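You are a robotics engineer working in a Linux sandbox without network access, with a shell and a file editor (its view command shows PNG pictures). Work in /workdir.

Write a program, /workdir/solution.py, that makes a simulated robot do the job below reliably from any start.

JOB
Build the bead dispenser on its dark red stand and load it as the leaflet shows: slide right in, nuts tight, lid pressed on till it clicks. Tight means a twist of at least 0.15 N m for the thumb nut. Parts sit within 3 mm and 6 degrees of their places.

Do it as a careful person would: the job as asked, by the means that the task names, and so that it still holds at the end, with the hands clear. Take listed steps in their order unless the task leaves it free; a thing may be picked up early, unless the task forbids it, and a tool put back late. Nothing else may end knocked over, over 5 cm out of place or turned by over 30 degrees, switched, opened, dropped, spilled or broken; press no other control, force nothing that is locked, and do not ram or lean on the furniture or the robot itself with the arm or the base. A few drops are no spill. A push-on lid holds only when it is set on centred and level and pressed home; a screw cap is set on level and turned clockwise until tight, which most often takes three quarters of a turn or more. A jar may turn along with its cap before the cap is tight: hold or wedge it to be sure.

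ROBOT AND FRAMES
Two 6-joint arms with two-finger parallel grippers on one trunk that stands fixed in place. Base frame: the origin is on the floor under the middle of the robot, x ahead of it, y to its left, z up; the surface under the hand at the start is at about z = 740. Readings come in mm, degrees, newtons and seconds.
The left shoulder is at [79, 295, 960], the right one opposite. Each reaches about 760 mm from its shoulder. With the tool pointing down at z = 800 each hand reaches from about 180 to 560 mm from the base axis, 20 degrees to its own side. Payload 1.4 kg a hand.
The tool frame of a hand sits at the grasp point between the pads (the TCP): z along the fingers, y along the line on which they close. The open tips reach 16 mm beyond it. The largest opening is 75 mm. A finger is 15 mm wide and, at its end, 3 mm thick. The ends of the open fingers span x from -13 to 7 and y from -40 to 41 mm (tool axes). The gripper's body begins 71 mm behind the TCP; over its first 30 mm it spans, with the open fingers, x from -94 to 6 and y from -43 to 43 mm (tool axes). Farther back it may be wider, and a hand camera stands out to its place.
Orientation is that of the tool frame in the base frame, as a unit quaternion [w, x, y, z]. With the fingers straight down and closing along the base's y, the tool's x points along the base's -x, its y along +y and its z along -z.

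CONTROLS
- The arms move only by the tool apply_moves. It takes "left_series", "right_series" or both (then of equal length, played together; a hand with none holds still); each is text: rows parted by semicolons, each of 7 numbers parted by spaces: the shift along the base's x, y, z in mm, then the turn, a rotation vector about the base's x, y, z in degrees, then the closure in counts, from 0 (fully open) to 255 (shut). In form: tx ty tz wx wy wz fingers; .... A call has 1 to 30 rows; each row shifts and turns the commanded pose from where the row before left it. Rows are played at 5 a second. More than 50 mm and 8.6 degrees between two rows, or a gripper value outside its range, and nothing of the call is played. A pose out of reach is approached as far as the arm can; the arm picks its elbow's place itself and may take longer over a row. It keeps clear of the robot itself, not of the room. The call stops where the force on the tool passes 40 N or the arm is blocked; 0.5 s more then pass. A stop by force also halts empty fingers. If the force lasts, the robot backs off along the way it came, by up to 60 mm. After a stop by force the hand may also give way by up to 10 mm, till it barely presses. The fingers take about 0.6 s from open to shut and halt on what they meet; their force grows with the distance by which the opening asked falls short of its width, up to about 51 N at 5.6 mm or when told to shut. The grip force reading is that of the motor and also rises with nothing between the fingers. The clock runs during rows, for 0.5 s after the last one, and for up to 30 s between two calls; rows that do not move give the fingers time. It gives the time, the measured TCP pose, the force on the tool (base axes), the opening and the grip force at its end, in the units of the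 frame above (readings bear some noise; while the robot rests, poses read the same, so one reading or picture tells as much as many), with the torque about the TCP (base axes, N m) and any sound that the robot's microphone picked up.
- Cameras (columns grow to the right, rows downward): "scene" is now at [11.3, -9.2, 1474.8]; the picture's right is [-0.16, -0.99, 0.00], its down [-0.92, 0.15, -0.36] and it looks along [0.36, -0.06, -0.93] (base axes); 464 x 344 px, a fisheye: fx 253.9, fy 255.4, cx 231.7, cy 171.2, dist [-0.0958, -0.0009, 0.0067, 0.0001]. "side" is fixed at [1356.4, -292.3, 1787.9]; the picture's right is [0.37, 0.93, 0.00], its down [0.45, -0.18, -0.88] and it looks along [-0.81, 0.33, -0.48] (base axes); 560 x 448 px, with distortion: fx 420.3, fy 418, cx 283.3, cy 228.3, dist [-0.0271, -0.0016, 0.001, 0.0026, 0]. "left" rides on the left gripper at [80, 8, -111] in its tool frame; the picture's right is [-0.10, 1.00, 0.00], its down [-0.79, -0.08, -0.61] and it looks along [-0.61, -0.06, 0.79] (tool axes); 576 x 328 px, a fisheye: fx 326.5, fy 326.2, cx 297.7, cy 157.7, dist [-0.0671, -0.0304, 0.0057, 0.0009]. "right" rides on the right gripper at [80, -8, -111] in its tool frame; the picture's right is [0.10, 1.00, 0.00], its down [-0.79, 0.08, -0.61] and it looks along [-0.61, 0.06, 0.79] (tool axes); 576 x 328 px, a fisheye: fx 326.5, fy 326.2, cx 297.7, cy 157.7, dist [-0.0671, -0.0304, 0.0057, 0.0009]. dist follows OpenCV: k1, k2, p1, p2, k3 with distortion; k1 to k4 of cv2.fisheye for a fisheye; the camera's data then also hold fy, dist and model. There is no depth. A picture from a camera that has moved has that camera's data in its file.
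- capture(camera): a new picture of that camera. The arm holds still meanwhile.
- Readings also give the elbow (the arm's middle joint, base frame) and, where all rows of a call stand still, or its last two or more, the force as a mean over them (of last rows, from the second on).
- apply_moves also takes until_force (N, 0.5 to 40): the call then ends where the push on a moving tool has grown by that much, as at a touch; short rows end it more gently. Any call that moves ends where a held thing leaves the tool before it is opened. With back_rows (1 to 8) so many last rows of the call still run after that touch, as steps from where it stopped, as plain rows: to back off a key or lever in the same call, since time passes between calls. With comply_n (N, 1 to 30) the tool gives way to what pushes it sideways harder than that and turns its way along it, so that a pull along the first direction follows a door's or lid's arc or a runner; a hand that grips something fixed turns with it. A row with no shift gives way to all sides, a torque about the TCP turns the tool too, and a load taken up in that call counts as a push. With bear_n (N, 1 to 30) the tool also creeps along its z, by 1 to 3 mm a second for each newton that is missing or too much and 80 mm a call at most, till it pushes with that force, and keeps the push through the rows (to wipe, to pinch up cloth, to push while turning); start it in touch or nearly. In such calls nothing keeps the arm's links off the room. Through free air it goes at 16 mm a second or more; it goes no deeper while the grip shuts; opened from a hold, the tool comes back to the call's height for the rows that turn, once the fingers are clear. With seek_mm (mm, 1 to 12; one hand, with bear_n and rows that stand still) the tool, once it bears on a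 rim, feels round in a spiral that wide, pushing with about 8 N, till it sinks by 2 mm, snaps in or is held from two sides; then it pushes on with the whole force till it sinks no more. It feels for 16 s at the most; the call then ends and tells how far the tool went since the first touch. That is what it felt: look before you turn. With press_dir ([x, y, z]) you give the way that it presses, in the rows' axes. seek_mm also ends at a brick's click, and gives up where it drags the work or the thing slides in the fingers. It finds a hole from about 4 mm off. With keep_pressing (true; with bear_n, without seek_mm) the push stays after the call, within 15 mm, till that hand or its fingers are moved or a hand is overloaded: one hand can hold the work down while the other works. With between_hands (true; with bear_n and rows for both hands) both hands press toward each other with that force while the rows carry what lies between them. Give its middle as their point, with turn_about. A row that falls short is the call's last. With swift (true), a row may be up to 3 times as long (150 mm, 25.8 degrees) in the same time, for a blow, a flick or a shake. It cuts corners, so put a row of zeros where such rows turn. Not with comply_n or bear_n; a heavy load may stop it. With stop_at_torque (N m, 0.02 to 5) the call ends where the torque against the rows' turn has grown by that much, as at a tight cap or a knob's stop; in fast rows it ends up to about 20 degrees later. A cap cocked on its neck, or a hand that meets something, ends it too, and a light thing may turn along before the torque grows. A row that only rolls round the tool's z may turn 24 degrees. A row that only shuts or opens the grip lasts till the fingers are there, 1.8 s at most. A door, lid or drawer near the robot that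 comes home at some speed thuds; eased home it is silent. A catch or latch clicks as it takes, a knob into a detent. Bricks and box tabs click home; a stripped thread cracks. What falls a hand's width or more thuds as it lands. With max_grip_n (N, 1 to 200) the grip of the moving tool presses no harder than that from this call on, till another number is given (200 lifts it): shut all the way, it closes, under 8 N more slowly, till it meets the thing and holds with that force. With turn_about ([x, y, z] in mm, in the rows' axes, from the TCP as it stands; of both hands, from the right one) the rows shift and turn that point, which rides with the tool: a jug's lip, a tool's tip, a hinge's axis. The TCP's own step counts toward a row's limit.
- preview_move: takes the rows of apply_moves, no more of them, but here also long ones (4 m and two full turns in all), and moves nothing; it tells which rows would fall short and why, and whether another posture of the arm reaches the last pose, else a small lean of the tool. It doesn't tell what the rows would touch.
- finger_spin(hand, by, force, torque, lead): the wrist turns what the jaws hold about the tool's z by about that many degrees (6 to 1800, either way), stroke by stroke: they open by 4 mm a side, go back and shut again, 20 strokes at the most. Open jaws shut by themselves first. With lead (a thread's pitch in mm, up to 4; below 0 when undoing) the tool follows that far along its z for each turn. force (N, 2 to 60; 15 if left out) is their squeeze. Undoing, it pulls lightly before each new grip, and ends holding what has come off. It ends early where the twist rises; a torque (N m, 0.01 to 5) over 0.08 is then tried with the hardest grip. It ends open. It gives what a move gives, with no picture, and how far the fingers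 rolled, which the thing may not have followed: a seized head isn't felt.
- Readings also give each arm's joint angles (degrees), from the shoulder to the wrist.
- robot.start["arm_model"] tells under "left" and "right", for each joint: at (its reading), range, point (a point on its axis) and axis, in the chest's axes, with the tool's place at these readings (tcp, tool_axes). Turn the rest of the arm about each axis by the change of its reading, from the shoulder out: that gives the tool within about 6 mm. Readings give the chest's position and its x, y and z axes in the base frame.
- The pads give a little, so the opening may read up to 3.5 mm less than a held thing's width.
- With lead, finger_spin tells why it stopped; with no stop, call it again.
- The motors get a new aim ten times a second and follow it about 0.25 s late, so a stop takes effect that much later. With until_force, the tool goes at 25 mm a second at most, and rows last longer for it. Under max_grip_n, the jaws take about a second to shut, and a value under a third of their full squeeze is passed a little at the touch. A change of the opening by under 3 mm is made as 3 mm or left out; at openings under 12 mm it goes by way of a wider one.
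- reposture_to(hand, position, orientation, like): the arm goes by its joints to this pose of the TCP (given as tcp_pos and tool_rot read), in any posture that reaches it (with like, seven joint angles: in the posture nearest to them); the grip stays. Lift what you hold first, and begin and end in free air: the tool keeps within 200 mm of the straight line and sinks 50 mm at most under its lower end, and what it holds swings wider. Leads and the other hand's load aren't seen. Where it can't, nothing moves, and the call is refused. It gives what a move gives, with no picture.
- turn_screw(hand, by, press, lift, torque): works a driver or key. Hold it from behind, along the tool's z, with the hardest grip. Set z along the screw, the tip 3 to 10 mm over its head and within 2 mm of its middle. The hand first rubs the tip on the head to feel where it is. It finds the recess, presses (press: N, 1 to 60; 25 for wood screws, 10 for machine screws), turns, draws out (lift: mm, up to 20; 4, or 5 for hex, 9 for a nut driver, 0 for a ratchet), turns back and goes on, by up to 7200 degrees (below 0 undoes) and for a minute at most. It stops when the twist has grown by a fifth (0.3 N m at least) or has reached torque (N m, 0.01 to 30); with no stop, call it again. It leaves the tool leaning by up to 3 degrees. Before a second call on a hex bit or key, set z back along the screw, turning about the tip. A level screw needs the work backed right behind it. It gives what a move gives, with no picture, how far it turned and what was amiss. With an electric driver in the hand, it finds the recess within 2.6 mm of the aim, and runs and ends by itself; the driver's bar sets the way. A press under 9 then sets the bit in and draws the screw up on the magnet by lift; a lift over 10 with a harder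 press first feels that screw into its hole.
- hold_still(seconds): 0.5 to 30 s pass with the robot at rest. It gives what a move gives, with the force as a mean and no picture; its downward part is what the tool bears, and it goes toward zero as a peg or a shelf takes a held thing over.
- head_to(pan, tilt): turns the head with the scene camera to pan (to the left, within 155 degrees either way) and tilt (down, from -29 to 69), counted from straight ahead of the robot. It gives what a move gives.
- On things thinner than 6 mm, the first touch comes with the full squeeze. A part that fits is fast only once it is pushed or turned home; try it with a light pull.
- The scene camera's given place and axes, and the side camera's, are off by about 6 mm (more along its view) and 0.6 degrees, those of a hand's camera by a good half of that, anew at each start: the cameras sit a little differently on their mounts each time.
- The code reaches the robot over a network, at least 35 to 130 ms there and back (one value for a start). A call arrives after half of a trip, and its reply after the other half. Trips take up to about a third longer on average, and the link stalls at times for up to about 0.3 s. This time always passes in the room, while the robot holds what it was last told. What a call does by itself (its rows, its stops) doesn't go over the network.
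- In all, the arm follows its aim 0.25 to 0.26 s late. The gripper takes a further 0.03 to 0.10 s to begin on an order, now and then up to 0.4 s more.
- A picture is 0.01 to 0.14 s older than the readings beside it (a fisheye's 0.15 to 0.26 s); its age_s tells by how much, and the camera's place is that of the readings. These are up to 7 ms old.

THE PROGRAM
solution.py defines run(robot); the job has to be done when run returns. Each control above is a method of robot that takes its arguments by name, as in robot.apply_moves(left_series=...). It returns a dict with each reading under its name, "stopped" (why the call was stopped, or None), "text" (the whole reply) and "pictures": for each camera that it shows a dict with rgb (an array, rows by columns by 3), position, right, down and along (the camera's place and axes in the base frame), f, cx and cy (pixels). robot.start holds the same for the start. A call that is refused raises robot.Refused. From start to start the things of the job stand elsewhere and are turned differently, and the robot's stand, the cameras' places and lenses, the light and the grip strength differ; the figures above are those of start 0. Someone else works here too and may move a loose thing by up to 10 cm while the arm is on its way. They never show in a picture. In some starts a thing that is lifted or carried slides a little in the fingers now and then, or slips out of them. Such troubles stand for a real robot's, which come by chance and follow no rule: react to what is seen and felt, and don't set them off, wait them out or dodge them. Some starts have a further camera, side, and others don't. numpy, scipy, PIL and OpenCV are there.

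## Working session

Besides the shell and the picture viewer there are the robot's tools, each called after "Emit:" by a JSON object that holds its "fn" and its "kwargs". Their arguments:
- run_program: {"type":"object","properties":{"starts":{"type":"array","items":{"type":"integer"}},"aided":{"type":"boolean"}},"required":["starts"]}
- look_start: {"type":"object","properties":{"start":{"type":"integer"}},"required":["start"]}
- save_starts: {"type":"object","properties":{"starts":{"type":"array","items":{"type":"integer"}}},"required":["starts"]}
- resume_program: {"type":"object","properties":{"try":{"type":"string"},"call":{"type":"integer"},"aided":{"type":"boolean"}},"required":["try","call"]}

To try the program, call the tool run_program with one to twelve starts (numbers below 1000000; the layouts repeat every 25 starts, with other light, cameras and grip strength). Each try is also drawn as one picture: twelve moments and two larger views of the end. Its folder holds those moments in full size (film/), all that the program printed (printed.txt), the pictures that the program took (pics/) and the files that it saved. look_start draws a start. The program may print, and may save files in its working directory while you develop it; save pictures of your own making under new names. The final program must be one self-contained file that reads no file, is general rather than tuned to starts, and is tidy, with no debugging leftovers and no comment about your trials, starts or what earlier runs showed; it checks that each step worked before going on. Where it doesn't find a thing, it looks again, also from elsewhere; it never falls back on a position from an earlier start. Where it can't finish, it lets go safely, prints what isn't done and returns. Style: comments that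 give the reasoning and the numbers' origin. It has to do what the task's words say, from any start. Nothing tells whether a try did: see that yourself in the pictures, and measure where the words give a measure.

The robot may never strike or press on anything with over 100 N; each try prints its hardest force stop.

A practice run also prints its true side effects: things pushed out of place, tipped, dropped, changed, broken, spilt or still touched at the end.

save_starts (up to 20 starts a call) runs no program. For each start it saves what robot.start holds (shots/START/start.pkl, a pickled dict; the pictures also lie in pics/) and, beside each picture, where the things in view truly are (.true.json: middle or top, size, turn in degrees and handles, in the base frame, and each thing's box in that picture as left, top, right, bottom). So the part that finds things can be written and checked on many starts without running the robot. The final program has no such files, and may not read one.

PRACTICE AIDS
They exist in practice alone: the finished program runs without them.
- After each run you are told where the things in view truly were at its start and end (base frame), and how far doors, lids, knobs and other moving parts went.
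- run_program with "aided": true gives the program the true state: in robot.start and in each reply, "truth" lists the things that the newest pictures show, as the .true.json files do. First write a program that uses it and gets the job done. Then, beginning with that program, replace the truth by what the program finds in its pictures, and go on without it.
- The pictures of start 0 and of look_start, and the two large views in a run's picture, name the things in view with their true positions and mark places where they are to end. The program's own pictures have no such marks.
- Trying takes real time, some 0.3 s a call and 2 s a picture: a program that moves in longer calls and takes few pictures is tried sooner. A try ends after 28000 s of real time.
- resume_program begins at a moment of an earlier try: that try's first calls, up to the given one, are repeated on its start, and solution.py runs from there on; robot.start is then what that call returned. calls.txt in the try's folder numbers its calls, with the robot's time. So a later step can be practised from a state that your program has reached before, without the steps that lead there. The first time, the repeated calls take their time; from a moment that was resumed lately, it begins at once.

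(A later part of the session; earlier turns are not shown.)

```bash
cd /workdir; cat src/f_cell.py src/g_find.py
```

```text
# ------------------------------------------------------------- the workplace

ROUND = ("nut", "cup", "tube", "bead", "lid")


def area_grid(pitch):
    """Table points in the stand's frame: the bench in front of the leaflets."""
    x, y = np.meshgrid(np.arange(-460, 581, pitch), np.arange(-360, 161, pitch))
    return np.stack([x, y, 0 * x], -1).astype(float)


class Part:
    def __init__(self, kind, T):
        self.kind, self.shape, self.T, self.done = kind, SHAPES[kind], T, False

    def prisms(self):
        T = self.T
        if self.kind == "slide":
            return [prism(T, half=(67.4, 16.9), top=21.4), prism(T, 56.5, corner=8, top=37)]
        if self.kind == "cover":
            return [prism(T, half=(58, 40), top=6), prism(T, corner=17.5, top=20.7)]
        if self.kind == "rest":
            return [prism(T, half=(75, 25), top=12)]
        r, top = {"nut": (11, 14), "cup": (22, 18.6), "tube": (20, 82), "bead": (10, 20), "lid": (21, 13)}[self.kind]
        return [prism(T, corner=r, top=top)]

    def balls(self):
        """Balls, in the part's frame, that cover its underside."""
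        if self.kind == "slide":
            return np.array([(x, y, 5, 5) for x in np.linspace(-64, 64, 7) for y in (-13, 13)])
        if self.kind == "cover":
            return np.array([(x, y, 3, 3) for x in np.linspace(-56, 56, 5) for y in (-38, 0, 38)])
        r = GRIPS[self.kind][1] / 2 - 4
        return np.c_[circle(r, 4, n=6)[:, :3], np.full(6, 4)]


class Cell:
    """The two arms, the stand and the parts, as far as they are known."""

    def __init__(self, robot):
        self.robot = robot
        self.arms = {side: Arm(robot, side) for side in SIDE}
        self.stand, self.stand_shape = None, stand_shape()
        self.parts = []
        self.bare = np.zeros(area_grid(8).size // 3)    # 1: bare table, -1: clutter, 0: not seen

    def on_stand(self, x, y, z, yaw=0.0):
        return self.stand @ upright([x, y, z], yaw)

    def block(self):
        return prism(self.stand, half=(59.8, 39.8), top=BLOCK_TOP)

    def board(self):
        return prism(self.stand, y=-29, half=(75, 78.8), top=BOARD_TOP)

    def obstacles(self, *but):
        S = self.stand
        found = [self.block(), self.board(), prism(S, 34, -41.5, (13.5, 11.5), top=30)]
        found += [prism(S, x, y, corner=3, top=STUD_TOP) for x, y in STUDS]
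        # The leaflets and a tray of samples stand in a row behind the stand.
        found += [prism(S, 250, 210, (350, 30), top=275), prism(S, -210, 245, (110, 100), top=85)]
        held = [arm.held for arm in self.arms.values()]
        for part in self.parts:
            if part not in but and part not in held:
                found += part.prisms()
        return found

    def clutter(self, point, within=75):
        """Things near a point that the fingers should rather not touch: the ring and
        whatever else was seen, taken to be as high as a capsule cup."""
        cells = apply(self.stand, area_grid(8).reshape(-1, 3)[self.bare < 0])
        cells = cells[norm(cells[:, :2] - point[:2]) < within]
        return [prism(self.stand, *RING, corner=25, top=7)] + [prism(pose(c), corner=3, top=28) for c in cells]

    def others(self, *but):
        """Shapes and poses of all that may hide something from a camera, the stand first."""
        return [(self.stand_shape, self.stand)] + [(p.shape, p.T) for p in self.parts if p not in but and p.shape]

    # ------------------------------------------------------------ moving about

    def balls(self, arm):
        """The hand, opened as it is or is about to be, and what it holds."""
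        balls = hand_balls(arm.side, max(arm.opening, 75 * (1 - arm.closure / 255)))
        if arm.held:
            own = arm.held.balls()
            balls = np.vstack([balls, np.c_[apply(arm.grasp, own[:, :3]), own[:, 3]]])
        return balls

    def travel(self, arm, goal):
        """Takes the hand to a pose in free air, with the other arm out of the way."""
        for other in self.arms.values():
            if other is not arm:
                self.park(other)
        self.follow(arm, goal)

    def follow(self, arm, goal):
        start = arm.hand
        path = route(arm, start, goal, self.balls(arm), self.obstacles() if self.stand is not None else [])
        far = difference(goal, start)
        if norm(far[:3]) > 220 or norm(far[3:]) > 20:
            arm.local, arm.anchored = np.eye(4), False
        arm.bias = np.zeros(6)
        # Three of the path's steps to a row, but a gentle start and end.
        n = len(path)
        chosen = sorted({1, 2, *range(4, n - 3, 3), n - 3, n - 2, n - 1} & set(range(n)))
        stopped = arm.go(*path[chosen], step=40)
        # A row that falls short shifts the robot's command; in free air the lag stays small.
        lag = difference(arm.aim, arm.read)
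        if norm(lag[:3]) > 8 or norm(lag[3:]) > 2.5:
            print("LAG", lag)  # DEV
            arm.aim = arm.read
            stopped = arm.go(goal)
        return stopped

    def park(self, arm):
        s = SIDE[arm.side]
        place = shoulder(arm.side) + [130, 225 * s, 40]
        if norm(arm.hand[:3, 3] - place) > 30:
            self.follow(arm, hand_at(place, 60 * s, 0))

    # --------------------------------------------------------------- calibration

    def measure_mount(self, arm, views):
        """Places the camera in the hand by the outline of the fingers."""
        doubt, information, total = [4, 4, 4, 0.3, 0.3, 0.3], np.zeros((6, 6)), np.zeros(6)
        for view in views:
            view.T, view.hand = arm.nominal, None
            fit = view.fit_around(finger_shape(view.opening), np.eye(4), doubt, (-4, 0, 4), spread=8)
            if fit.score > 0.5:
                weight = np.linalg.inv(fit.cov)
                information += weight
                total += weight @ difference(fit.T, np.eye(4))
        if not information.any():
            return False
        arm.mount = inv(nudged(np.eye(4), np.linalg.solve(information, total))) @ arm.nominal
        return True

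    def anchor(self, arm, view, q, learn=False):
        """Sets a view right by the stand, as far as that is in sight."""
        shape, others, centre = self.stand_shape, self.others()[1:], view.hand[:3, 3]
        if not arm.sightings:
            fit = view.fit_around(shape, self.stand, [12, 12, 8, 3, 3, 4], (-16, 0, 16), others, 11)
        elif arm.anchored:
            fit = view.fit(shape, self.stand, [1.2, 1.2, 1, 0.3, 0.3, 0.3], others, 4, centre)
        else:
            doubt = np.array([2, 2, 2, 0.6, 0.6, 0.6]) * (2 if len(arm.sightings) < 3 else 1)
            fit = view.fit(shape, self.stand, doubt, others, 8, centre)
        view.anchor = fit  # DEV
        if fit.count < (12 if arm.anchored else 40) or fit.score < (0.4 if arm.anchored and fit.count > 50 else 0.55):
            return
        if learn and fit.count >= 40:
            fit = view.fit(shape, fit.T, [9, 9, 9, 4, 4, 4], others, 2)
        view.move_to(self.stand @ inv(fit.T) @ view.T)
        if learn and fit.count >= 40:
            arm.learn(q, view.hand, Fit(self.stand, cov=fit.cov))
        arm.anchored = True

    def look(self, arm, learn=False):
        """A view from the hand, as true as the stand in it can make it."""
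        view = arm.picture()
        self.anchor(arm, view, arm.angles(), learn)
        arm.seen_at(view.hand)
        return view

    def viewpoint(self, arm, target, distance, elevation, turn=0.0):
        """A hand pose within reach whose camera looks at `target`, or None.

        The camera looks down by `elevation`, and `turn` degrees to the left of
        the way from the shoulder. The fingers hide the middle of the picture's
        far half, so the target is put 10 degrees to the near side of its axis.
        """
        yaw = bearing(arm.side, target) + turn
        T = hand_at([0, 0, 0], yaw, 90 - elevation - 37.7 + 10)
        sight = upright([0, 0, 0], yaw)[:3, :3] @ rot([0, elevation, 0]) @ [distance, 0, 0]
        T = shifted(T, target - sight - (T @ arm.mount)[:3, 3])
        free = clearance(T[None], hand_balls(arm.side, 75), self.obstacles())[0] > 30
        return T if free and arm.slack(T) > 4 else None

    def sight(self, arm, hand):
        """Anchors the arm on its way to the pose `hand`.

        A leaning hand's camera looks over the stand rather than at it. So it
        looks from a little farther back, but with the wrist already set.
        """
        offsets = np.array(list(itertools.product((0, -50, -100, -150), (0, -60, 60), (0, 40))), float)
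        yaw = yaw_of(hand @ upright([0, 0, 0], 90)) + 90
        options = pose(hand[:3, 3] + offsets @ rot(yaw * UP).T, hand[:3, :3])
        fine = (arm.slack(options) > 3) & (clearance(options, self.balls(arm), self.obstacles()) > 20)
        best, view = (0.0, hand), arm.view
        for T, offset in zip(options[fine], offsets[fine]):
            view.hand, view.T, view.opening = T, T @ arm.mount, arm.opening
            others = [(arm.held.shape, T @ arm.grasp)] if arm.held else []
            merit = min(len(view.visible_edges(self.stand_shape, self.stand, view.surroundings(others))[0]), 110)
            if merit - 0.2 * norm(offset) > best[0]:
                best = merit - 0.2 * norm(offset), T
        self.travel(arm, best[1])
        return self.look(arm, learn=True)

    def calibrate(self, arm):
        """Looks at the stand from three sides, each time with another opening."""
        target, views = apply(self.stand, [0, -15, 45]), []
        choices = [(280, 50), (320, 42), (380, 35), (450, 32), (530, 28), (620, 26)]
        for turn, opening in ((0, 75), (40, 50), (-40, 30)):
            spots = (self.viewpoint(arm, target, d, e, turn * share) for d, e in choices for share in (1, 0.6))
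            spot = next((T for T in spots if T is not None), None)
            if spot is not None:
                arm.closure = closure_for(opening)
                self.travel(arm, spot)
                views.append((arm.picture(), arm.angles()))
        self.measure_mount(arm, [view for view, _ in views])
        for view, q in views:
            view.hand, arm.anchored = arm.model(q), False
            view.T = view.hand @ arm.mount
            self.anchor(arm, view, q, learn=True)
        arm.local, arm.anchored = np.eye(4), False
        return bool(arm.sightings)

    def find_stand(self, view):
        """The best fit of the stand to any dark red patch of about its size."""
        _, _, stats, middles = cv2.connectedComponentsWithStats((view.looks[RED] > 0.5).astype(np.uint8))
        best = Fit(None)
        for stat, middle in zip(stats[1:], middles[1:]):
            p = view.on_level(middle, TABLE + 50)
            area = stat[4] * (norm(p - view.T[:3, 3]) / view.lens.f[0]) ** 2
            if 2500 < area < 25000 and norm(p[:2]) < 950 and p[0] > 100:
                for yaw in range(-180, 1, 20):
                    fit = view.fit(self.stand_shape, upright([p[0], p[1], TABLE], yaw), [20, 20, 3, 0.3, 0.3, 15])
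                    if fit.count > 60 and fit.score > best.score:
                        best = fit
        return best


# ------------------------------------------------------------------ searching

# What each kind shows from above, in the order of search, large before small:
# how many there are, the height of the top, its half length, half width and
# corner radius, and its colour. The wooden rest matters as the beads' support.
TOPS = {"cover": (1, 6, 54, 36, 4, PURPLE), "slide": (1, 19, 67, 17, 0, WOOD),
        "rest": (1, 11, 75, 25, 0, WOOD), "lid": (1, 10, 0, 0, 21, PURPLE),
        "cup": (1, 16, 0, 0, 22, GREEN), "bead": (3, 12, 0, 0, 10.5, PURPLE),
        "nut": (2, 12, 0, 0, 11, BRASS), "tube": (1, 78, 0, 0, 19, WHITE)}


def correlate(image, kernel):
    return cv2.filter2D(np.float32(image), -1, np.float32(kernel), borderType=cv2.BORDER_CONSTANT)


def hints(view, stand, kind, others):
    """The places and yaws at which a view looks most like the top of this kind.

    The picture is mapped onto the level of that top, where it has its true
    outline, and is matched by the direction of its edges and by colour.
    """
    _, level, a, b, corner, colour = TOPS[kind]
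    pitch = 4 if a else 2
    grid = apply(stand, area_grid(pitch) + level * UP)
    local = apply(inv(view.T), grid)
    uv = view.lens.project(local)
    free = ~np.isin(view.expected(others), (HAND, RED, colour))
    free = sample(cv2.erode(np.float32(free), np.ones((2, 2))), uv / 4) * view.lens.shows(local) * (norm(local) < 600)

    def mapped(image):
        return sample(cv2.GaussianBlur(image, (0, 0), 0.3 * pitch), uv)

    # Squaring the gradient as a complex number drops its sign and keeps its direction.
    image = mapped(view.mixed)
    slope = (cv2.Sobel(image, -1, 1, 0) + 1j * cv2.Sobel(image, -1, 0, 1)) / 8
    slope = (slope * slope).sum(-1) / (0.7 * image[..., 0] + 0.15) ** 2
    slope *= ramp(np.abs(slope) ** 0.5, 0.01, 0.06) * free / (np.abs(slope) + 1e-9)
    # Brass and clear plastic mirror anything, but aren't purple, green or red.
    plain = colour in (BRASS, WHITE)
    look = -mapped(view.looks[PURPLE] + view.looks[GREEN] + view.looks[RED]) if plain else mapped(view.looks[colour]) * free
    steps = pitch * np.arange(-int((a + corner + 14) / pitch), int((a + corner + 14) / pitch) + 1)
    patch = np.stack([*np.meshgrid(steps, steps), 0 * np.outer(steps, steps)], -1)
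    yaws, merits = np.arange(0, 180 if a else 1, 10), []
    for yaw in yaws:
        out = gaps(patch, [(0, 0, yaw, a, b, corner, 999)], table=False)
        rim, inside, band = np.exp(-0.5 * (out / pitch) ** 2), out < 0, (out > 2) & (out < 10)
        rim = rim / rim.sum() * np.exp(2j * np.arctan2(*np.gradient(out)))
        merits.append(correlate(slope.real, rim.real) + correlate(slope.imag, rim.imag)
                      + correlate(look, inside / inside.sum() - (0 if plain else 0.7) * band / band.sum()))
    best, found = np.max(merits, 0), []
    while len(found) < 5 and best.max() > (0.4 if plain else 0.65):
        i, j = np.unravel_index(best.argmax(), best.shape)
        found.append((grid[i, j], yaw_of(stand) + yaws[np.argmax([m[i, j] for m in merits])]))
        best[norm(grid - grid[i, j]) < b + corner + 4] = 0
    return found


def likeness(view, kind, fit, others):
    """How like the part a fitted outline is, from 0 to 1, and the share of it in sight."""
    inside, outside, share = view.colour_match(SHAPES[kind], fit.T, TOPS[kind][5], others)
    if kind == "nut":
        # Brass shows anything from black to white, but the bore is darker than the face.
        dark = view.at(view.looks[DARK], apply(fit.T, np.vstack([[0, 0, 13.9], circle(7, 13.9, n=12)[:, :3]])))
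        return fit.score * ramp(dark[0] - np.median(dark[1:]), 0, 0.4), share
    if kind == "tube":
        # The clear body leaves only faint edges; the collar has next to no colour.
        vivid = view.at(view.vivid, apply(fit.T, circle(17, 80)[:, :3])).mean()
        return min(1.0, 1.25 * fit.score) * ramp(vivid, 0.4, 0.2), share
    # Glare pales the large flat tops of the cover and the wooden parts.
    return fit.score * ramp(inside - 0.5 * outside, 0, 0.8 if kind == "cup" else 0.5 if kind in ROUND else 0.3), share


class Finder(Cell):

    def lookouts(self, arm, cells):
        """Hand poses to search from, and how well each shows each cell, from 0 to 1."""
        out, swing, height, turn, lean = np.array(list(itertools.product(
            (220, 300, 380, 460), range(-75, 61, 15), (150, 210), (-70, -35, 0, 35, 70), (-20, 0))), float).T
        swing *= SIDE[arm.side]
        points = shoulder(arm.side) * [1, 1, 0] + np.c_[
            out * np.cos(np.radians(swing)), out * np.sin(np.radians(swing)), TABLE + height]
        hands = hand_at(points, swing + turn, lean)
        hands = hands[(arm.slack(hands) > 6) & (points[:, 0] > 230)
                      & (clearance(hands, hand_balls(arm.side, 0), self.obstacles()) > 45)]
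        cameras, lens = hands @ arm.mount, arm.lens
        # The shut fingers, widened by half a small part, hide the same pixels from everywhere.
        rays = lens.coarse_rays()
        free = first_hits(rays.reshape(-1, 3), hand_solids(0) @ arm.mount)[0] < 0
        free = cv2.erode(np.float32(free.reshape(rays.shape[:2]) & lens.shows(rays)), np.ones((9, 9)))
        local, back = apply(inv(cameras), cells), cameras[:, None, :3, 3] - cells
        worth = sample(free, lens.project(local) / 4)
        worth *= ramp(norm(back), 540, 330) * ramp(back[..., 2] / norm(back), 0.45, 0.75)
        for z in (25, 50, 75):
            worth *= gaps(cells + back * z / back[..., 2:], [self.block()]) > 5
        return hands, worth

    def resting(self, view, point, yaw):
        """The pose of a part whose top shows at `point`: on the rest, the board or the table."""
        ray = (point - view.T[:3, 3]) / (point[2] - view.T[2, 3])
        for support in [p.prisms()[0] for p in self.parts if p.kind == "rest"] + [self.board()]:
            p = point + ray * (support[6] - TABLE)
            if gaps(p * [1, 1, 0], [support], table=False) < 0:
                return upright([p[0], p[1], support[6]], yaw)
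        return upright([point[0], point[1], TABLE], yaw)

    def rate(self, views, kind, T):
        """How like a part at T the views look, from 0 to 1, and its pose in the best of them."""
        others, total, weights, best = self.others(), 0.0, 0.3, (0.0, T)
        for view in views:
            top = apply(inv(view.T), T[:3, 3] + TOPS[kind][1] * UP)
            if norm(top) < 600 and view.lens.shows(top, -20):
                doubt = [4, 4, 1, 0.2, 0.2, 0.01 if kind in ROUND else 5]
                fit = view.fit_around(SHAPES[kind], T, doubt, (-4, 0, 4) if kind == "nut" else (0,), others, 5.5)
                like, share = likeness(view, kind, fit, others)
                weight = ramp(share, 0.3, 0.9) * ramp(norm(top), 620, 350) * (fit.count >= 15)
                total, weights = total + like * weight, weights + weight
                best = max(best, (like * weight, fit.T), key=lambda b: b[0])
        return total / weights, best[1]

    def candidates(self, views, kind, memory):
        """Rated poses of a kind, best first; `memory` keeps each view's hints."""
        others, poses = self.others(), []
        for view in views:
            if (view, kind) not in memory:
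                memory[view, kind] = hints(view, self.stand, kind, others)
            for point, yaw in memory[view, kind]:
                for turn in (0, 180) if kind == "slide" else (0,):
                    poses.append(self.rate([view], kind, self.resting(view, point, yaw + turn)))
        found = []
        for rating, T in sorted(poses, key=lambda p: -p[0]):
            taken = [other for _, other in found] + [p.T for p in self.parts if p.kind == kind]
            if rating > 0.12 and len(found) < 6 and all(norm(T[:3, 3] - other[:3, 3]) > 14 for other in taken):
                found.append(self.rate(views, kind, T))
        return sorted(found, key=lambda p: -p[0])

    def missing(self, kind):
        return TOPS[kind][0] - sum(p.kind == kind for p in self.parts)

    def identify(self, views, least, memory):
        """Adds the missing parts that are rated over `least`; gives the places of likely others."""
        unsure = []
        for kind in filter(self.missing, TOPS):
            for rating, T in self.candidates(views, kind, memory)[:self.missing(kind)]:
                if rating > least and all(norm(T[:3, 3] - p.T[:3, 3]) > 14 for p in self.parts if p.kind == kind):
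                    self.parts.append(Part(kind, upright(T[:3, 3], yaw_of(T))))
                else:
                    unsure.append(T[:3, 3])
        return unsure

    def map_clutter(self, views):
        """Marks where the table is bare, and where only strong colour has shown 14 mm above it."""
        points = apply(self.stand, area_grid(8).reshape(-1, 3) + 14 * UP)
        for view in views:
            free = cv2.erode(np.float32(view.expected(self.others()) == NOTHING), np.ones((4, 4)))
            local = apply(inv(view.T), points)
            seen = (view.at(free, points, 4) > 0.5) & view.lens.shows(local) & (norm(local) < 500) & (self.bare <= 0)
            self.bare[seen] = np.where(view.at(view.vivid, points)[seen] > 0.42, -1, 1)

    def search(self, lost=()):
        """Looks until all missing parts are found; first around the places of those `lost`.

        Each view is taken from where most of what is still unseen shows, so
        that a part hidden by the stand or by glare is seen from another side.
        """
        cells = apply(self.stand, area_grid(20).reshape(-1, 3))
        cells = cells[np.minimum(radius("left", cells), radius("right", cells)) < 720]

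        def around(places, width):
            return sum(np.exp(-(norm(cells[:, :2] - p[:2]) / width) ** 2) for p in places)

        weights = ramp(norm(cells - self.stand[:3, 3]), 800, 300) * (0.03 if lost else 1) + around(lost, 110)
        spots = [(arm, *self.lookouts(arm, cells)) for arm in self.arms.values()]
        views, memory = [], {}
        for count in range(1, 25):
            arm, hands, worth = max(spots, key=lambda s: (s[2] @ weights).max())
            k = (worth @ weights).argmax()
            weights *= 1 - 0.8 * worth[k]
            worth[k] = 0
            arm.closure = 255
            self.travel(arm, hands[k])
            views.append(self.look(arm, learn=True))
            if count >= (2 if lost else 8) and count % 2 == 0:
                # Parts rate 0.5 to 0.9 and look-alikes under 0.35. With many views, less has to do.
                unsure = self.identify(views, 0.45 if count < 14 else 0.33 if count < 20 else 0.25, memory)
                weights += 10 * weights.mean() * around(unsure, 30)
                if not any(map(self.missing, TOPS)):
                    break
        self.map_clutter(views)
        absent = [kind for kind in TOPS if kind != "rest" and self.missing(kind)]
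        if absent:
            raise Stuck("can't find: " + ", ".join(absent))
```

```bash
cd /workdir; cat src/h_handle.py src/i_job.py
```

```text
# ---------------------------------------------------------- picking and placing

Plan = collections.namedtuple("Plan", "cost arm yaw lean goal", defaults=(np.inf, None, 0, 0, None))

# Squeeze in N: gentle on the thin cup and the beads, else all that the fingers
# have, since the slide hangs 56 mm off its knob and the lid has to be pressed.
SQUEEZE = {"cup": 25, "bead": 25}


def cheapest(take, put, turns):
    """Least cost, and the indices of turn, yaw and lean, of one grip that serves
    two places, where the part is turned by one of `turns` steps of YAWS."""
    total = np.array([take + np.roll(put, -turn, 0) for turn in turns])
    return total.min(), *np.unravel_index(total.argmin(), total.shape)


class Handler(Finder):

    def __init__(self, robot):
        super().__init__(robot)
        self.failures = []      # kind and hand yaw of each grip that went wrong

    def costs(self, arm, part, T, spare):
        return grip_costs(arm, part.kind, T, self.obstacles(part), self.clutter(T[:3, 3]), spare)

    def take_costs(self, arm, part):
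        """What each grip costs where the part lies; one that failed is tried from another side."""
        cost = self.costs(arm, part, part.T, 7)
        for kind, yaw in self.failures:
            if kind == part.kind:
                cost += 3 * ramp(np.abs(wrap(yaw_of(part.T) + YAWS - yaw)), 50, 10)[:, None]
        return cost

    def plan(self, part, goals):
        """The cheapest way to take a part to one of the poses `goals` in one grip."""
        best = Plan()
        for arm in self.arms.values():
            take = self.take_costs(arm, part)
            for goal in goals if np.isfinite(take).any() else ():
                put = self.costs(arm, part, goal, 4)
                cost, k, i, j = cheapest(take, put, range(len(YAWS)) if part.kind in ROUND else [0])
                plan = Plan(cost, arm, YAWS[i], LEANS[j], goal @ upright([0, 0, 0], YAWS[k]))
                if part.kind == "bead":
                    # A ball may be picked up with one lean and let go with another.
                    (i, j), (k, m) = (np.unravel_index(c.argmin(), c.shape) for c in (take, put))
                    turn = grip_pose("bead", goal, YAWS[k], LEANS[m]) @ inv(grip_pose("bead", np.eye(4), YAWS[i], LEANS[j]))
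                    plan = Plan(take.min() + put.min(), arm, YAWS[i], LEANS[j],
                                twist(np.r_[0, 0, 0, rotvec(turn[:3, :3])], apply(goal, BEAD * UP)) @ pose(goal[:3, 3]))
                best = min(best, plan, key=lambda p: p.cost)
        return best

    def free_spots(self, part):
        """Places for a part's grip point on bare table, with the room around each."""
        grid = area_grid(8)
        points = apply(self.stand, grid.reshape(-1, 3))
        room = 8 * cv2.distanceTransform(np.uint8(self.bare >= 0).reshape(grid.shape[:2]), cv2.DIST_L2, 3).ravel()
        room = np.minimum(room, gaps(points + UP, self.obstacles(part), table=False))
        # The bench's front edge is 360 mm from the stand; nothing is put within 100 mm of it.
        room[(self.bare <= 0) | (grid[..., 1].ravel() < -260) | (points[:, 0] < 200)] = 0
        merit = np.minimum(room, 90) - 0.15 * np.abs(points[:, 1]) - 0.15 * np.abs(points[:, 0] - 380)
        merit[room < 35] = -np.inf
        for _ in range(10):
            if np.isfinite(merit.max()):
                yield points[merit.argmax()]
                merit[norm(points - points[merit.argmax()]) < 70] = -np.inf

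    def plan_aside(self, part, goals):
        """The way to a free spot on the table from which one of `goals` can be reached."""
        best, prisms, steps = Plan(), self.obstacles(part), np.arange(len(YAWS))
        takes = {arm: self.take_costs(arm, part) for arm in self.arms.values()}
        puts = {arm: np.min([self.costs(arm, part, goal, 4) for goal in goals], 0) for arm in self.arms.values()}
        for spot in self.free_spots(part):
            poses = upright(spot, YAWS) @ pose([-GRIPS[part.kind][0], 0, 0])
            here = {arm: grip_costs(arm, part.kind, poses[0], prisms) for arm in self.arms.values()}
            onward = np.min([[cheapest(puts[arm], here[arm], [k])[0] for k in steps] for arm in here], 0)
            if part.kind in ROUND:
                onward[:] = onward.min()
            balls = part.balls()
            room = (gaps(apply(poses, balls[:, :3]), prisms + self.clutter(spot, 170), table=False) - balls[:, 3]).min(1)
            onward += np.where(room > 10, 2 * ramp(room, 40, 10), np.inf)
            for arm, k in itertools.product(here, steps):
                cost, _, i, j = cheapest(takes[arm], here[arm], [k])
                best = min(best, Plan(cost + onward[k], arm, YAWS[i], LEANS[j], poses[k]), key=lambda p: p.cost)
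        return best

    # ------------------------------------------------------------------ picking

    def refit(self, arm, part, doubt=None, shifts=(0,)):
        """Fits a resting part in a new picture; `doubt` is the last fit's covariance.

        The stand isn't used here. That way the pictures taken on the way down
        share one frame, and together they tell how far off the part is.
        """
        view, others = arm.picture(), self.others(part)
        turn = 0.01 if part.kind in ROUND else 5
        if doubt is None:
            doubt = np.diag(np.square([5, 5, 4 if part.kind == "bead" else 1.5, 0.4, 0.4, turn]))
        doubt = doubt + np.diag(np.square([0.4, 0.4, 0.3, 0.1, 0.1, turn / 50]))
        fit = view.fit_around(part.shape, part.T, doubt, shifts, others, 8 if len(shifts) > 1 else 5.5)
        like = likeness(view, part.kind, fit, others)[0]
        print("  refit", round(fit.score, 2), round(like, 2), fit.count, difference(fit.T, part.T))  # DEV
        if like < 0.25 or fit.score < 0.35 or fit.count < 15:
            return None
        part.T = fit.T
        return fit.cov

    def take(self, part, plan):
        """Grips a resting part, lifts it and measures how it sits in the hand."""
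        arm, (x, width, _) = plan.arm, GRIPS[part.kind]
        print("TAKE", part.kind, arm.side, round(plan.cost, 1), plan.lean, plan.yaw, part.T[:3, 3])  # DEV

        def grip(above):
            return shifted(grip_pose(part.kind, upright(part.T[:3, 3], yaw_of(part.T)), plan.yaw, plan.lean), above * UP)

        def missed(why):
            self.failures.append((part.kind, yaw_of(part.T) + plan.yaw))
            arm.jaws(width + 14)
            arm.go(grip(HOVER))
            return Lost(part, why)

        arm.closure, rest = closure_for(width + 14), part.T[2, 3]
        for _ in range(3):
            self.travel(arm, grip(HOVER))
            before = part.T
            doubt = self.refit(arm, part, None, (-9, 0, 9))
            if doubt is None:
                raise missed("it isn't where it was")
            if norm(difference(part.T, before)[:3]) < 6:
                break
            part.T = upright([*part.T[:2, 3], rest], yaw_of(part.T))
        arm.go(grip(15))
        nearer = self.refit(arm, part, doubt)
        arm.go(grip(0))
        arm.settle(grip(0), 0.8, tries=3)
        self.refit(arm, part, doubt if nearer is None else nearer)
        arm.jaws(0, max_grip_n=SQUEEZE.get(part.kind, 200))
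        print("  closed", arm.opening, difference(arm.hand, grip(0))[:3])  # DEV
        # The pads give, so the opening reads up to 3.5 mm short.
        if not -4.5 < arm.opening - width < 2:
            raise missed("the fingers didn't close on it")
        grasp = inv(arm.hand) @ part.T
        arm.held, arm.grasp = part, shifted(grasp, [0, -apply(grasp, [x, 0, 0])[1], 0])
        arm.go(shifted(arm.hand, HOVER * UP))
        self.check_grasp(arm, self.look(arm))

    def check_grasp(self, arm, view):
        """Fits the held part in the picture and updates its pose in the hand.

        The fingers hide its flanks, so its size tells little about its distance;
        that stays as it was measured on the table, unless it has slid.
        """
        part, centre = arm.held, view.hand[:3, 3]
        others, along = self.others(part), (centre - view.T[:3, 3]) / norm(centre - view.T[:3, 3])
        tilt, turn = (0.01 if part.kind == "bead" else 1.5), (0.01 if part.kind in ROUND else 2)
        doubt = np.diag(np.square([1.5, 1.5, 1.5, tilt, tilt, turn]))
        doubt[:3, :3] -= (1.5 ** 2 - 0.15 ** 2) * np.outer(along, along)
        fit = view.fit(part.shape, part.T, doubt, others, 5.5, centre)
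        if fit.score < 0.4:
            wide = view.fit_around(part.shape, part.T, [3, 3, 3, 3 * tilt, 3 * tilt, 2 * turn], (-8, -4, 0, 4, 8), others, 8, centre)
            print("   WIDE", round(fit.score, 2), round(wide.score, 2), difference(wide.T, part.T))  # DEV
            fit = wide if wide.score > fit.score + 0.15 else fit
        print("   held", round(fit.score, 2), fit.count, difference(fit.T, part.T), "anchor", round(view.anchor.score, 2), view.anchor.count)  # DEV
        if fit.score > 0.3 and fit.count >= 15:
            part.T, arm.grasp = fit.T, inv(view.hand) @ fit.T

    def fetch(self, kind, goals):
        """Picks up a part so that it can go to one of `goals`; gives the arm and that goal."""
        for _ in range(4):
            loose = [p for p in self.parts if p.kind == kind and not p.done]
            plan, part = min(((self.plan(p, goals), p) for p in loose), key=lambda option: option[0].cost)
            detour, other = min(((self.plan_aside(p, goals), p) for p in loose), key=lambda option: option[0].cost)
            # Setting a part down on the way has to be worth a second grip.
            if plan.cost < detour.cost + 4:
                self.take(part, plan)
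                return plan.arm, plan.goal
            if not detour.arm:
                break
            self.set_aside(other, detour)
        raise Stuck(f"no hand can take the {kind} to its place")

    # ------------------------------------------------------------------ placing

    def carry(self, arm, T, step=6.0, **options):
        """Moves the held part straight to T; gives how far from there it got."""
        arm.go(T @ inv(arm.grasp), step=step, **options)
        return difference(arm.hand @ arm.grasp, T)

    def let_go(self, arm):
        """Opens by 4 mm a side and rises clear of the part."""
        part = arm.unhand()
        arm.jaws(GRIPS[part.kind][1] + 8)
        arm.go(way_up(arm, arm.hand, arm.hand[2, 3] + HOVER)[-1])

    def set_down(self, arm, T):
        self.travel(arm, shifted(T, HOVER * UP) @ inv(arm.grasp))
        self.check_grasp(arm, self.look(arm))
        # A descending hand stops 1 to 2 mm short, and the table's height is known to 2 mm.
        self.carry(arm, shifted(T, -3 * UP))
        part = arm.held
        self.let_go(arm)
        part.T = upright([*part.T[:2, 3], T[2, 3]], yaw_of(part.T) if part.kind not in ROUND else 0)

    def set_aside(self, part, plan):
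        print("ASIDE", plan.goal[:3, 3])  # DEV
        self.take(part, plan)
        self.set_down(plan.arm, plan.goal)

    def bring(self, arm, T):
        """Takes the held part to 10 mm above T, and anchors the arm on the way."""
        self.sight(arm, shifted(T, 10 * UP) @ inv(arm.grasp))
        self.check_grasp(arm, arm.view)
        self.follow(arm, shifted(T, 10 * UP) @ inv(arm.grasp))

    def line_up(self, arm, T, lever=0.0):
        """Holds the part at T, as truly as the pictures can tell."""
        for attempt in range(4):
            self.check_grasp(arm, self.look(arm))
            error = difference(arm.held.T, T)
            print("  line", error, self.true_error(arm.held))  # DEV
            if attempt and norm(error[:2]) + lever * np.radians(abs(error[5])) < 0.7 and abs(error[2]) < 2:
                return
            arm.go(T @ inv(arm.grasp))
            arm.settle(T @ inv(arm.grasp), 0.5, lever)


# -------------------------------------------------------------------- the job

class Job(Handler):

    def prepare(self):
        """Finds the stand, calibrates both arms on it and finds the parts."""
        for arm in self.arms.values():
            self.park(arm)
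        best = Fit(None)
        for pan, tilt in ((0, 55), (-30, 55), (30, 55), (0, 42), (-50, 45), (50, 45)):
            self.robot.head_to(pan=pan, tilt=tilt)
            time.sleep(0.3)
            picture = self.robot.capture(camera="scene")["pictures"]["scene"]
            best = max(best, self.find_stand(View(picture, camera_pose(picture))), key=lambda fit: fit.score)
            print("stand", best.score, None if best.T is None else (best.T[:3, 3], yaw_of(best.T)))  # DEV
            if best.score > 0.6:
                break
        if best.score < 0.3:
            raise Stuck("can't find the stand")
        self.stand = upright([*best.T[:2, 3], TABLE], yaw_of(best.T))
        for arm in self.arms.values():
            if not any(self.calibrate(arm) for _ in range(2)):
                raise Stuck(f"the {arm.side} camera can't make out the stand")
            print(arm.side, "mount", difference(arm.mount, arm.nominal), "off", arm.errors)  # DEV
        self.search()

    def clear_place(self, kind, goal):
        """Sets aside what lies in a part's place, such as a bead in the ring."""
        for part in [p for p in self.parts if not p.done and p.kind not in (kind, "rest")]:
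            if part.T[2, 3] > goal[2, 3] - 10 and norm(part.T[:2, 3] - goal[:2, 3]) < (GRIPS[kind][1] + GRIPS[part.kind][1]) / 2 + 6:
                plan = self.plan_aside(part, [self.on_stand(0, 0, TUBE_TOP)])
                if not plan.arm:
                    raise Stuck(f"the {part.kind} is in the way")
                self.set_aside(part, plan)

    def insert(self, arm, goal, entry, depth, lever=0.0):
        """Gets the held part past the rim that it meets `entry` mm above its place.

        It is lined up and sent `depth` mm farther. The arm gives by 1 mm for 2 N,
        so if it lands on the rim it just stays there. It is then circled a
        little, and if that doesn't help, lifted and tried again next to that spot;
        first along the line of sight, where the pictures tell least.
        """
        self.bring(arm, shifted(goal, (entry + 4) * UP))
        for a, b in ((0, 0), (0, 0), (1, 0), (-1, 0), (0, 1), (0, -1), (2, 0), (-2, 0), (1, 1), (-1, -1), (1, -1), (-1, 1)):
            ahead, across = np.cross(UP, arm.hand[:3, 1]), arm.hand[:3, 1] * [1, 1, 0]
            aim = shifted(goal, 1.5 * (a * ahead + b * across))
            self.line_up(arm, shifted(aim, (entry + 4) * UP), lever)
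            low = shifted(aim, (entry - depth) * UP)
            for circled in (False, True):
                if circled:
                    turns = np.arange(1, 15) * np.pi / 3.5
                    arm.go(*[nudged(low, [r * np.cos(t), r * np.sin(t), 0, 0, 0, (lever > 0) * np.sin(1.5 * t)]) @ inv(arm.grasp)
                             for r, t in zip(np.linspace(1, 2.5, 14), turns)])
                error = self.carry(arm, low)
                self.check_grasp(arm, self.look(arm))
                height = (apply(arm.held.T, arm.held.balls()[:, :3] * [1, 1, 0])[:, 2].max() if lever else arm.held.T[2, 3]) - goal[2, 3]
                print("  peck", a, b, circled, "in by", round(entry - height, 1), error, arm.reply[arm.side + "_force"], self.true_error(arm.held))  # DEV
                if height < entry - 2.7:
                    return
            self.carry(arm, shifted(aim, (entry + 5) * UP))
        raise Stuck(f"the {arm.held.kind} doesn't go in")

    def leave(self, arm, place):
        """Lets go, and checks that the part stays in its place."""
        part = arm.held
        self.let_go(arm)
        turn = 0.01 if part.kind in ROUND else 2
        for attempt in range(3):
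            if attempt:
                self.look_at(arm, place[:3, 3], attempt)
            view = self.look(arm)
            fit = view.fit(part.shape, place, [2, 2, 1, 2, 2, turn], self.others(part), 5.5)
            error = difference(fit.T, place)
            part.T = fit.T  # DEV
            print("  left", round(fit.score, 2), fit.count, error, self.true_error(part))  # DEV
            if fit.score > 0.35 and fit.count >= 15 and norm(error[:3]) < 2.5 and norm(error[3:]) < 4.5:
                part.T, part.done = place, True
                return part
        fit = view.fit_around(part.shape, place, [6, 6, 6, 8, 8, 3 * turn], (-8, 0, 8), self.others(part), 8)
        if fit.score < 0.5:
            raise Lost(part, "it didn't stay in its place")
        part.T = fit.T
        return None

    def look_at(self, arm, point, attempt):
        """Takes the hand to where it sees a point, each attempt from another side."""
        turn = (0, 35, -35)[attempt % 3]
        spots = (self.viewpoint(arm, point, d, e, turn * share) for share in (1, 0.5, 0)
                 for d, e in ((230, 50), (280, 42), (340, 35), (420, 30)))
        spot = next((T for T in spots if T is not None), None)
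        if spot is not None:
            self.travel(arm, spot)

    def merge(self, part):
        """From now on a fitted part counts toward the stand's outline."""
        self.stand_shape = self.stand_shape.joined(part.shape, apply(inv(self.stand), part.T[:3, 3]))
        part.shape = None

    def fit_slide(self):
        # It is lowered in 5 mm short of the channel's end, and pushed 5 mm past it.
        arm, goal = self.fetch("slide", [self.on_stand(SLIDE_HOME + 5, 0, CHANNEL_FLOOR)])
        self.insert(arm, goal, BLOCK_TOP - CHANNEL_FLOOR, 7, lever=60)
        self.carry(arm, goal)
        for x in (-5, -2.5):
            self.carry(arm, self.on_stand(SLIDE_HOME + x, 0, CHANNEL_FLOOR))
        part = self.leave(arm, self.on_stand(SLIDE_HOME, 0, CHANNEL_FLOOR))
        if part:
            self.merge(part)
        return part

    def fit_cover(self):
        arm, goal = self.fetch("cover", [self.on_stand(0, 0, BLOCK_TOP, yaw) for yaw in (0, 180)])
        self.insert(arm, goal, STUD_TOP - BLOCK_TOP, 7, lever=53)
        self.carry(arm, shifted(goal, -2 * UP))
        part = self.leave(arm, goal)
        if part:
            self.merge(part)
        return part

    def fit_nut(self, stud):
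        """Sets a nut on a stud, where it sinks freely by 5 mm, and screws it down."""
        arm, goal = self.fetch("nut", [self.on_stand(*stud, COVER_TOP)])
        self.insert(arm, goal, STUD_TOP - COVER_TOP, 8)
        self.carry(arm, shifted(goal, NUT_STARTED * UP))
        part = self.leave(arm, shifted(goal, NUT_STARTED * UP))
        if part:
            part.T = self.on_stand(*stud, COVER_TOP)
            self.tighten(part)
        return part

    def stroke_range(self, nut):
        """The arm and lean that can swing farthest about a nut, and the ends of that swing."""
        best = (-np.inf,)
        for arm in self.arms.values():
            cost = grip_costs(arm, "nut", nut.T, self.obstacles(nut), spare=5)
            for j, lean in enumerate(LEANS):
                free = np.tile(cost[:, j] - lean / 10 < 4, 2)
                for i, yaw in enumerate(YAWS):
                    n = np.argmin(np.r_[free[i:i + 25], False])
                    if n > 4 and n - lean / 8 > best[0]:
                        best = n - lean / 8, arm, lean, yaw, YAWS[i] + 5 * (n - 1)
        if len(best) == 1:
            raise Stuck("no hand can turn the nut")
        return best[1:]

    def tighten(self, nut):
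        """Turns a nut clockwise, stroke by stroke, until three strokes running stall.

        The hand leans, so it swings about the stud instead of rolling its wrist.
        A stroke stalls at 0.35 N m beyond the joints' friction, over twice the
        0.15 N m asked. The thread takes about 5.5 turns.
        """
        arm, lean, low, high = self.stroke_range(nut)
        print("TIGHTEN", arm.side, lean, low, high)  # DEV

        def at(yaw, above):
            return shifted(grip_pose("nut", nut.T, yaw, lean), above * UP)

        yaw, turned, stalls = (low + high) / 2, 0.0, 0
        arm.closure = closure_for(32)
        self.sight(arm, at(yaw, 35))
        for above in (30, 3):
            self.follow(arm, at(yaw, above)) if above > 10 else arm.go(at(yaw, above))
            self.look(arm)
        while stalls < 3 and turned < 10 * 360:
            arm.go(*[at(a, 2) for a in np.linspace(yaw, high, 8)], step=36)
            arm.jaws(0, max_grip_n=200)
            if arm.opening < 15:
                break
            stopped = arm.go(*[at(a, 1) for a in np.linspace(high, low, 8)], step=30, stop_at_torque=0.35)
            yaw = low + wrap(yaw_of(arm.hand @ inv(at(low, 0))))
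            turned += max(high - yaw, 20)
            stalls = stalls + 1 if stopped and "torque" in stopped else 0
            print("  turn", round(high - yaw), round(turned / 360, 1), arm.opening, arm.reply[arm.side + "_ft_torque"], arm.reply[arm.side + "_force"], (stopped or "")[:60])  # DEV
            arm.jaws(32)
        arm.jaws(32)
        arm.go(at(yaw, HOVER))
        if stalls < 3:
            nut.done = False
            raise Lost(nut, "it didn't get tight")

    def fit_cup(self):
        place = self.on_stand(*RING, BOARD_TOP)
        self.clear_place("cup", place)
        arm, goal = self.fetch("cup", [place])
        # On its way down it passes within a millimetre of the chute's lip, 26 mm up.
        outward = -0.8 * self.stand[:3, 1]
        self.bring(arm, shifted(goal, 30 * UP))
        self.line_up(arm, shifted(goal, 30 * UP + outward))
        self.carry(arm, shifted(goal, 9 * UP + outward))
        self.line_up(arm, shifted(goal, 8 * UP))
        self.carry(arm, shifted(goal, -3 * UP))
        return self.leave(arm, goal)

    def fit_tube(self):
        arm, goal = self.fetch("tube", [self.on_stand(0, 0, COVER_TOP)])
        self.insert(arm, goal, 14.6, 6.5)
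        self.carry(arm, shifted(goal, -2 * UP))
        self.tube = self.leave(arm, goal)
        return self.tube

    def load_bead(self):
        arm, goal = self.fetch("bead", [self.on_stand(0, 0, TUBE_TOP + 2)])
        self.bring(arm, goal)
        self.line_up(arm, goal)
        part = arm.held
        self.let_go(arm)
        part.T, part.done, part.shape = self.on_stand(0, 0, CHANNEL_FLOOR), True, None
        return part

    def fit_lid(self):
        arm, goal = self.fetch("lid", [self.on_stand(0, 0, LID_HOME)])
        self.bring(arm, shifted(goal, 10 * UP))
        self.line_up(arm, shifted(goal, 10 * UP))
        for depth in range(-3, 19, 3):
            error = self.carry(arm, shifted(goal, -depth * UP))
            print("  press", depth, error, arm.reply[arm.side + "_force"], [l for l in arm.reply["text"].split("\n") if "heard" in l])  # DEV
            if "snap" in arm.reply["text"]:
                break
            arm.bias[:2] -= 0.7 * error[:2]
        arm.bias[:] = 0
        self.carry(arm, goal)
        self.line_up(arm, goal)
        return self.leave(arm, goal)

    def attempt(self, step):
        """Repeats a step until it has worked; a lost part is searched for first."""
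        for _ in range(6):
            try:
                if step():
                    return
            except Lost as trouble:
                print("Looking again for the", trouble)
                self.parts.remove(trouble.part)
                self.search([trouble.part.T[:3, 3]])
        raise Stuck("it went wrong six times")

    def withdraw(self):
        """Sets down what a hand still holds, and parks both hands."""
        for arm in self.arms.values():
            if arm.held:
                spot = next(self.free_spots(arm.held))
                self.set_down(arm, upright(spot, yaw_of(arm.held.T)))
        for arm in self.arms.values():
            self.park(arm)


def run(robot):
    job = Job(robot)
    steps = [("slide", job.fit_slide), ("cover", job.fit_cover)]
    steps += [(f"nut {n}", functools.partial(job.fit_nut, stud)) for n, stud in enumerate(STUDS, 1)]
    steps += [("catch cup", job.fit_cup), ("tube", job.fit_tube)]
    steps += [(f"bead {n}", job.load_bead) for n in (1, 2, 3)] + [("lid", job.fit_lid)]
    try:
        job.prepare()
        while steps:
            print("STEP", steps[0][0], job.arms["left"].reply["clock"])  # DEV
            job.attempt(steps[0][1])
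            steps.pop(0)
        print("Done: the dispenser is built and loaded.")
    except (Stuck, robot.Refused) as trouble:
        print(f"Stopped ({trouble}). Not done:", ", ".join(name for name, _ in steps))
    job.withdraw()
```

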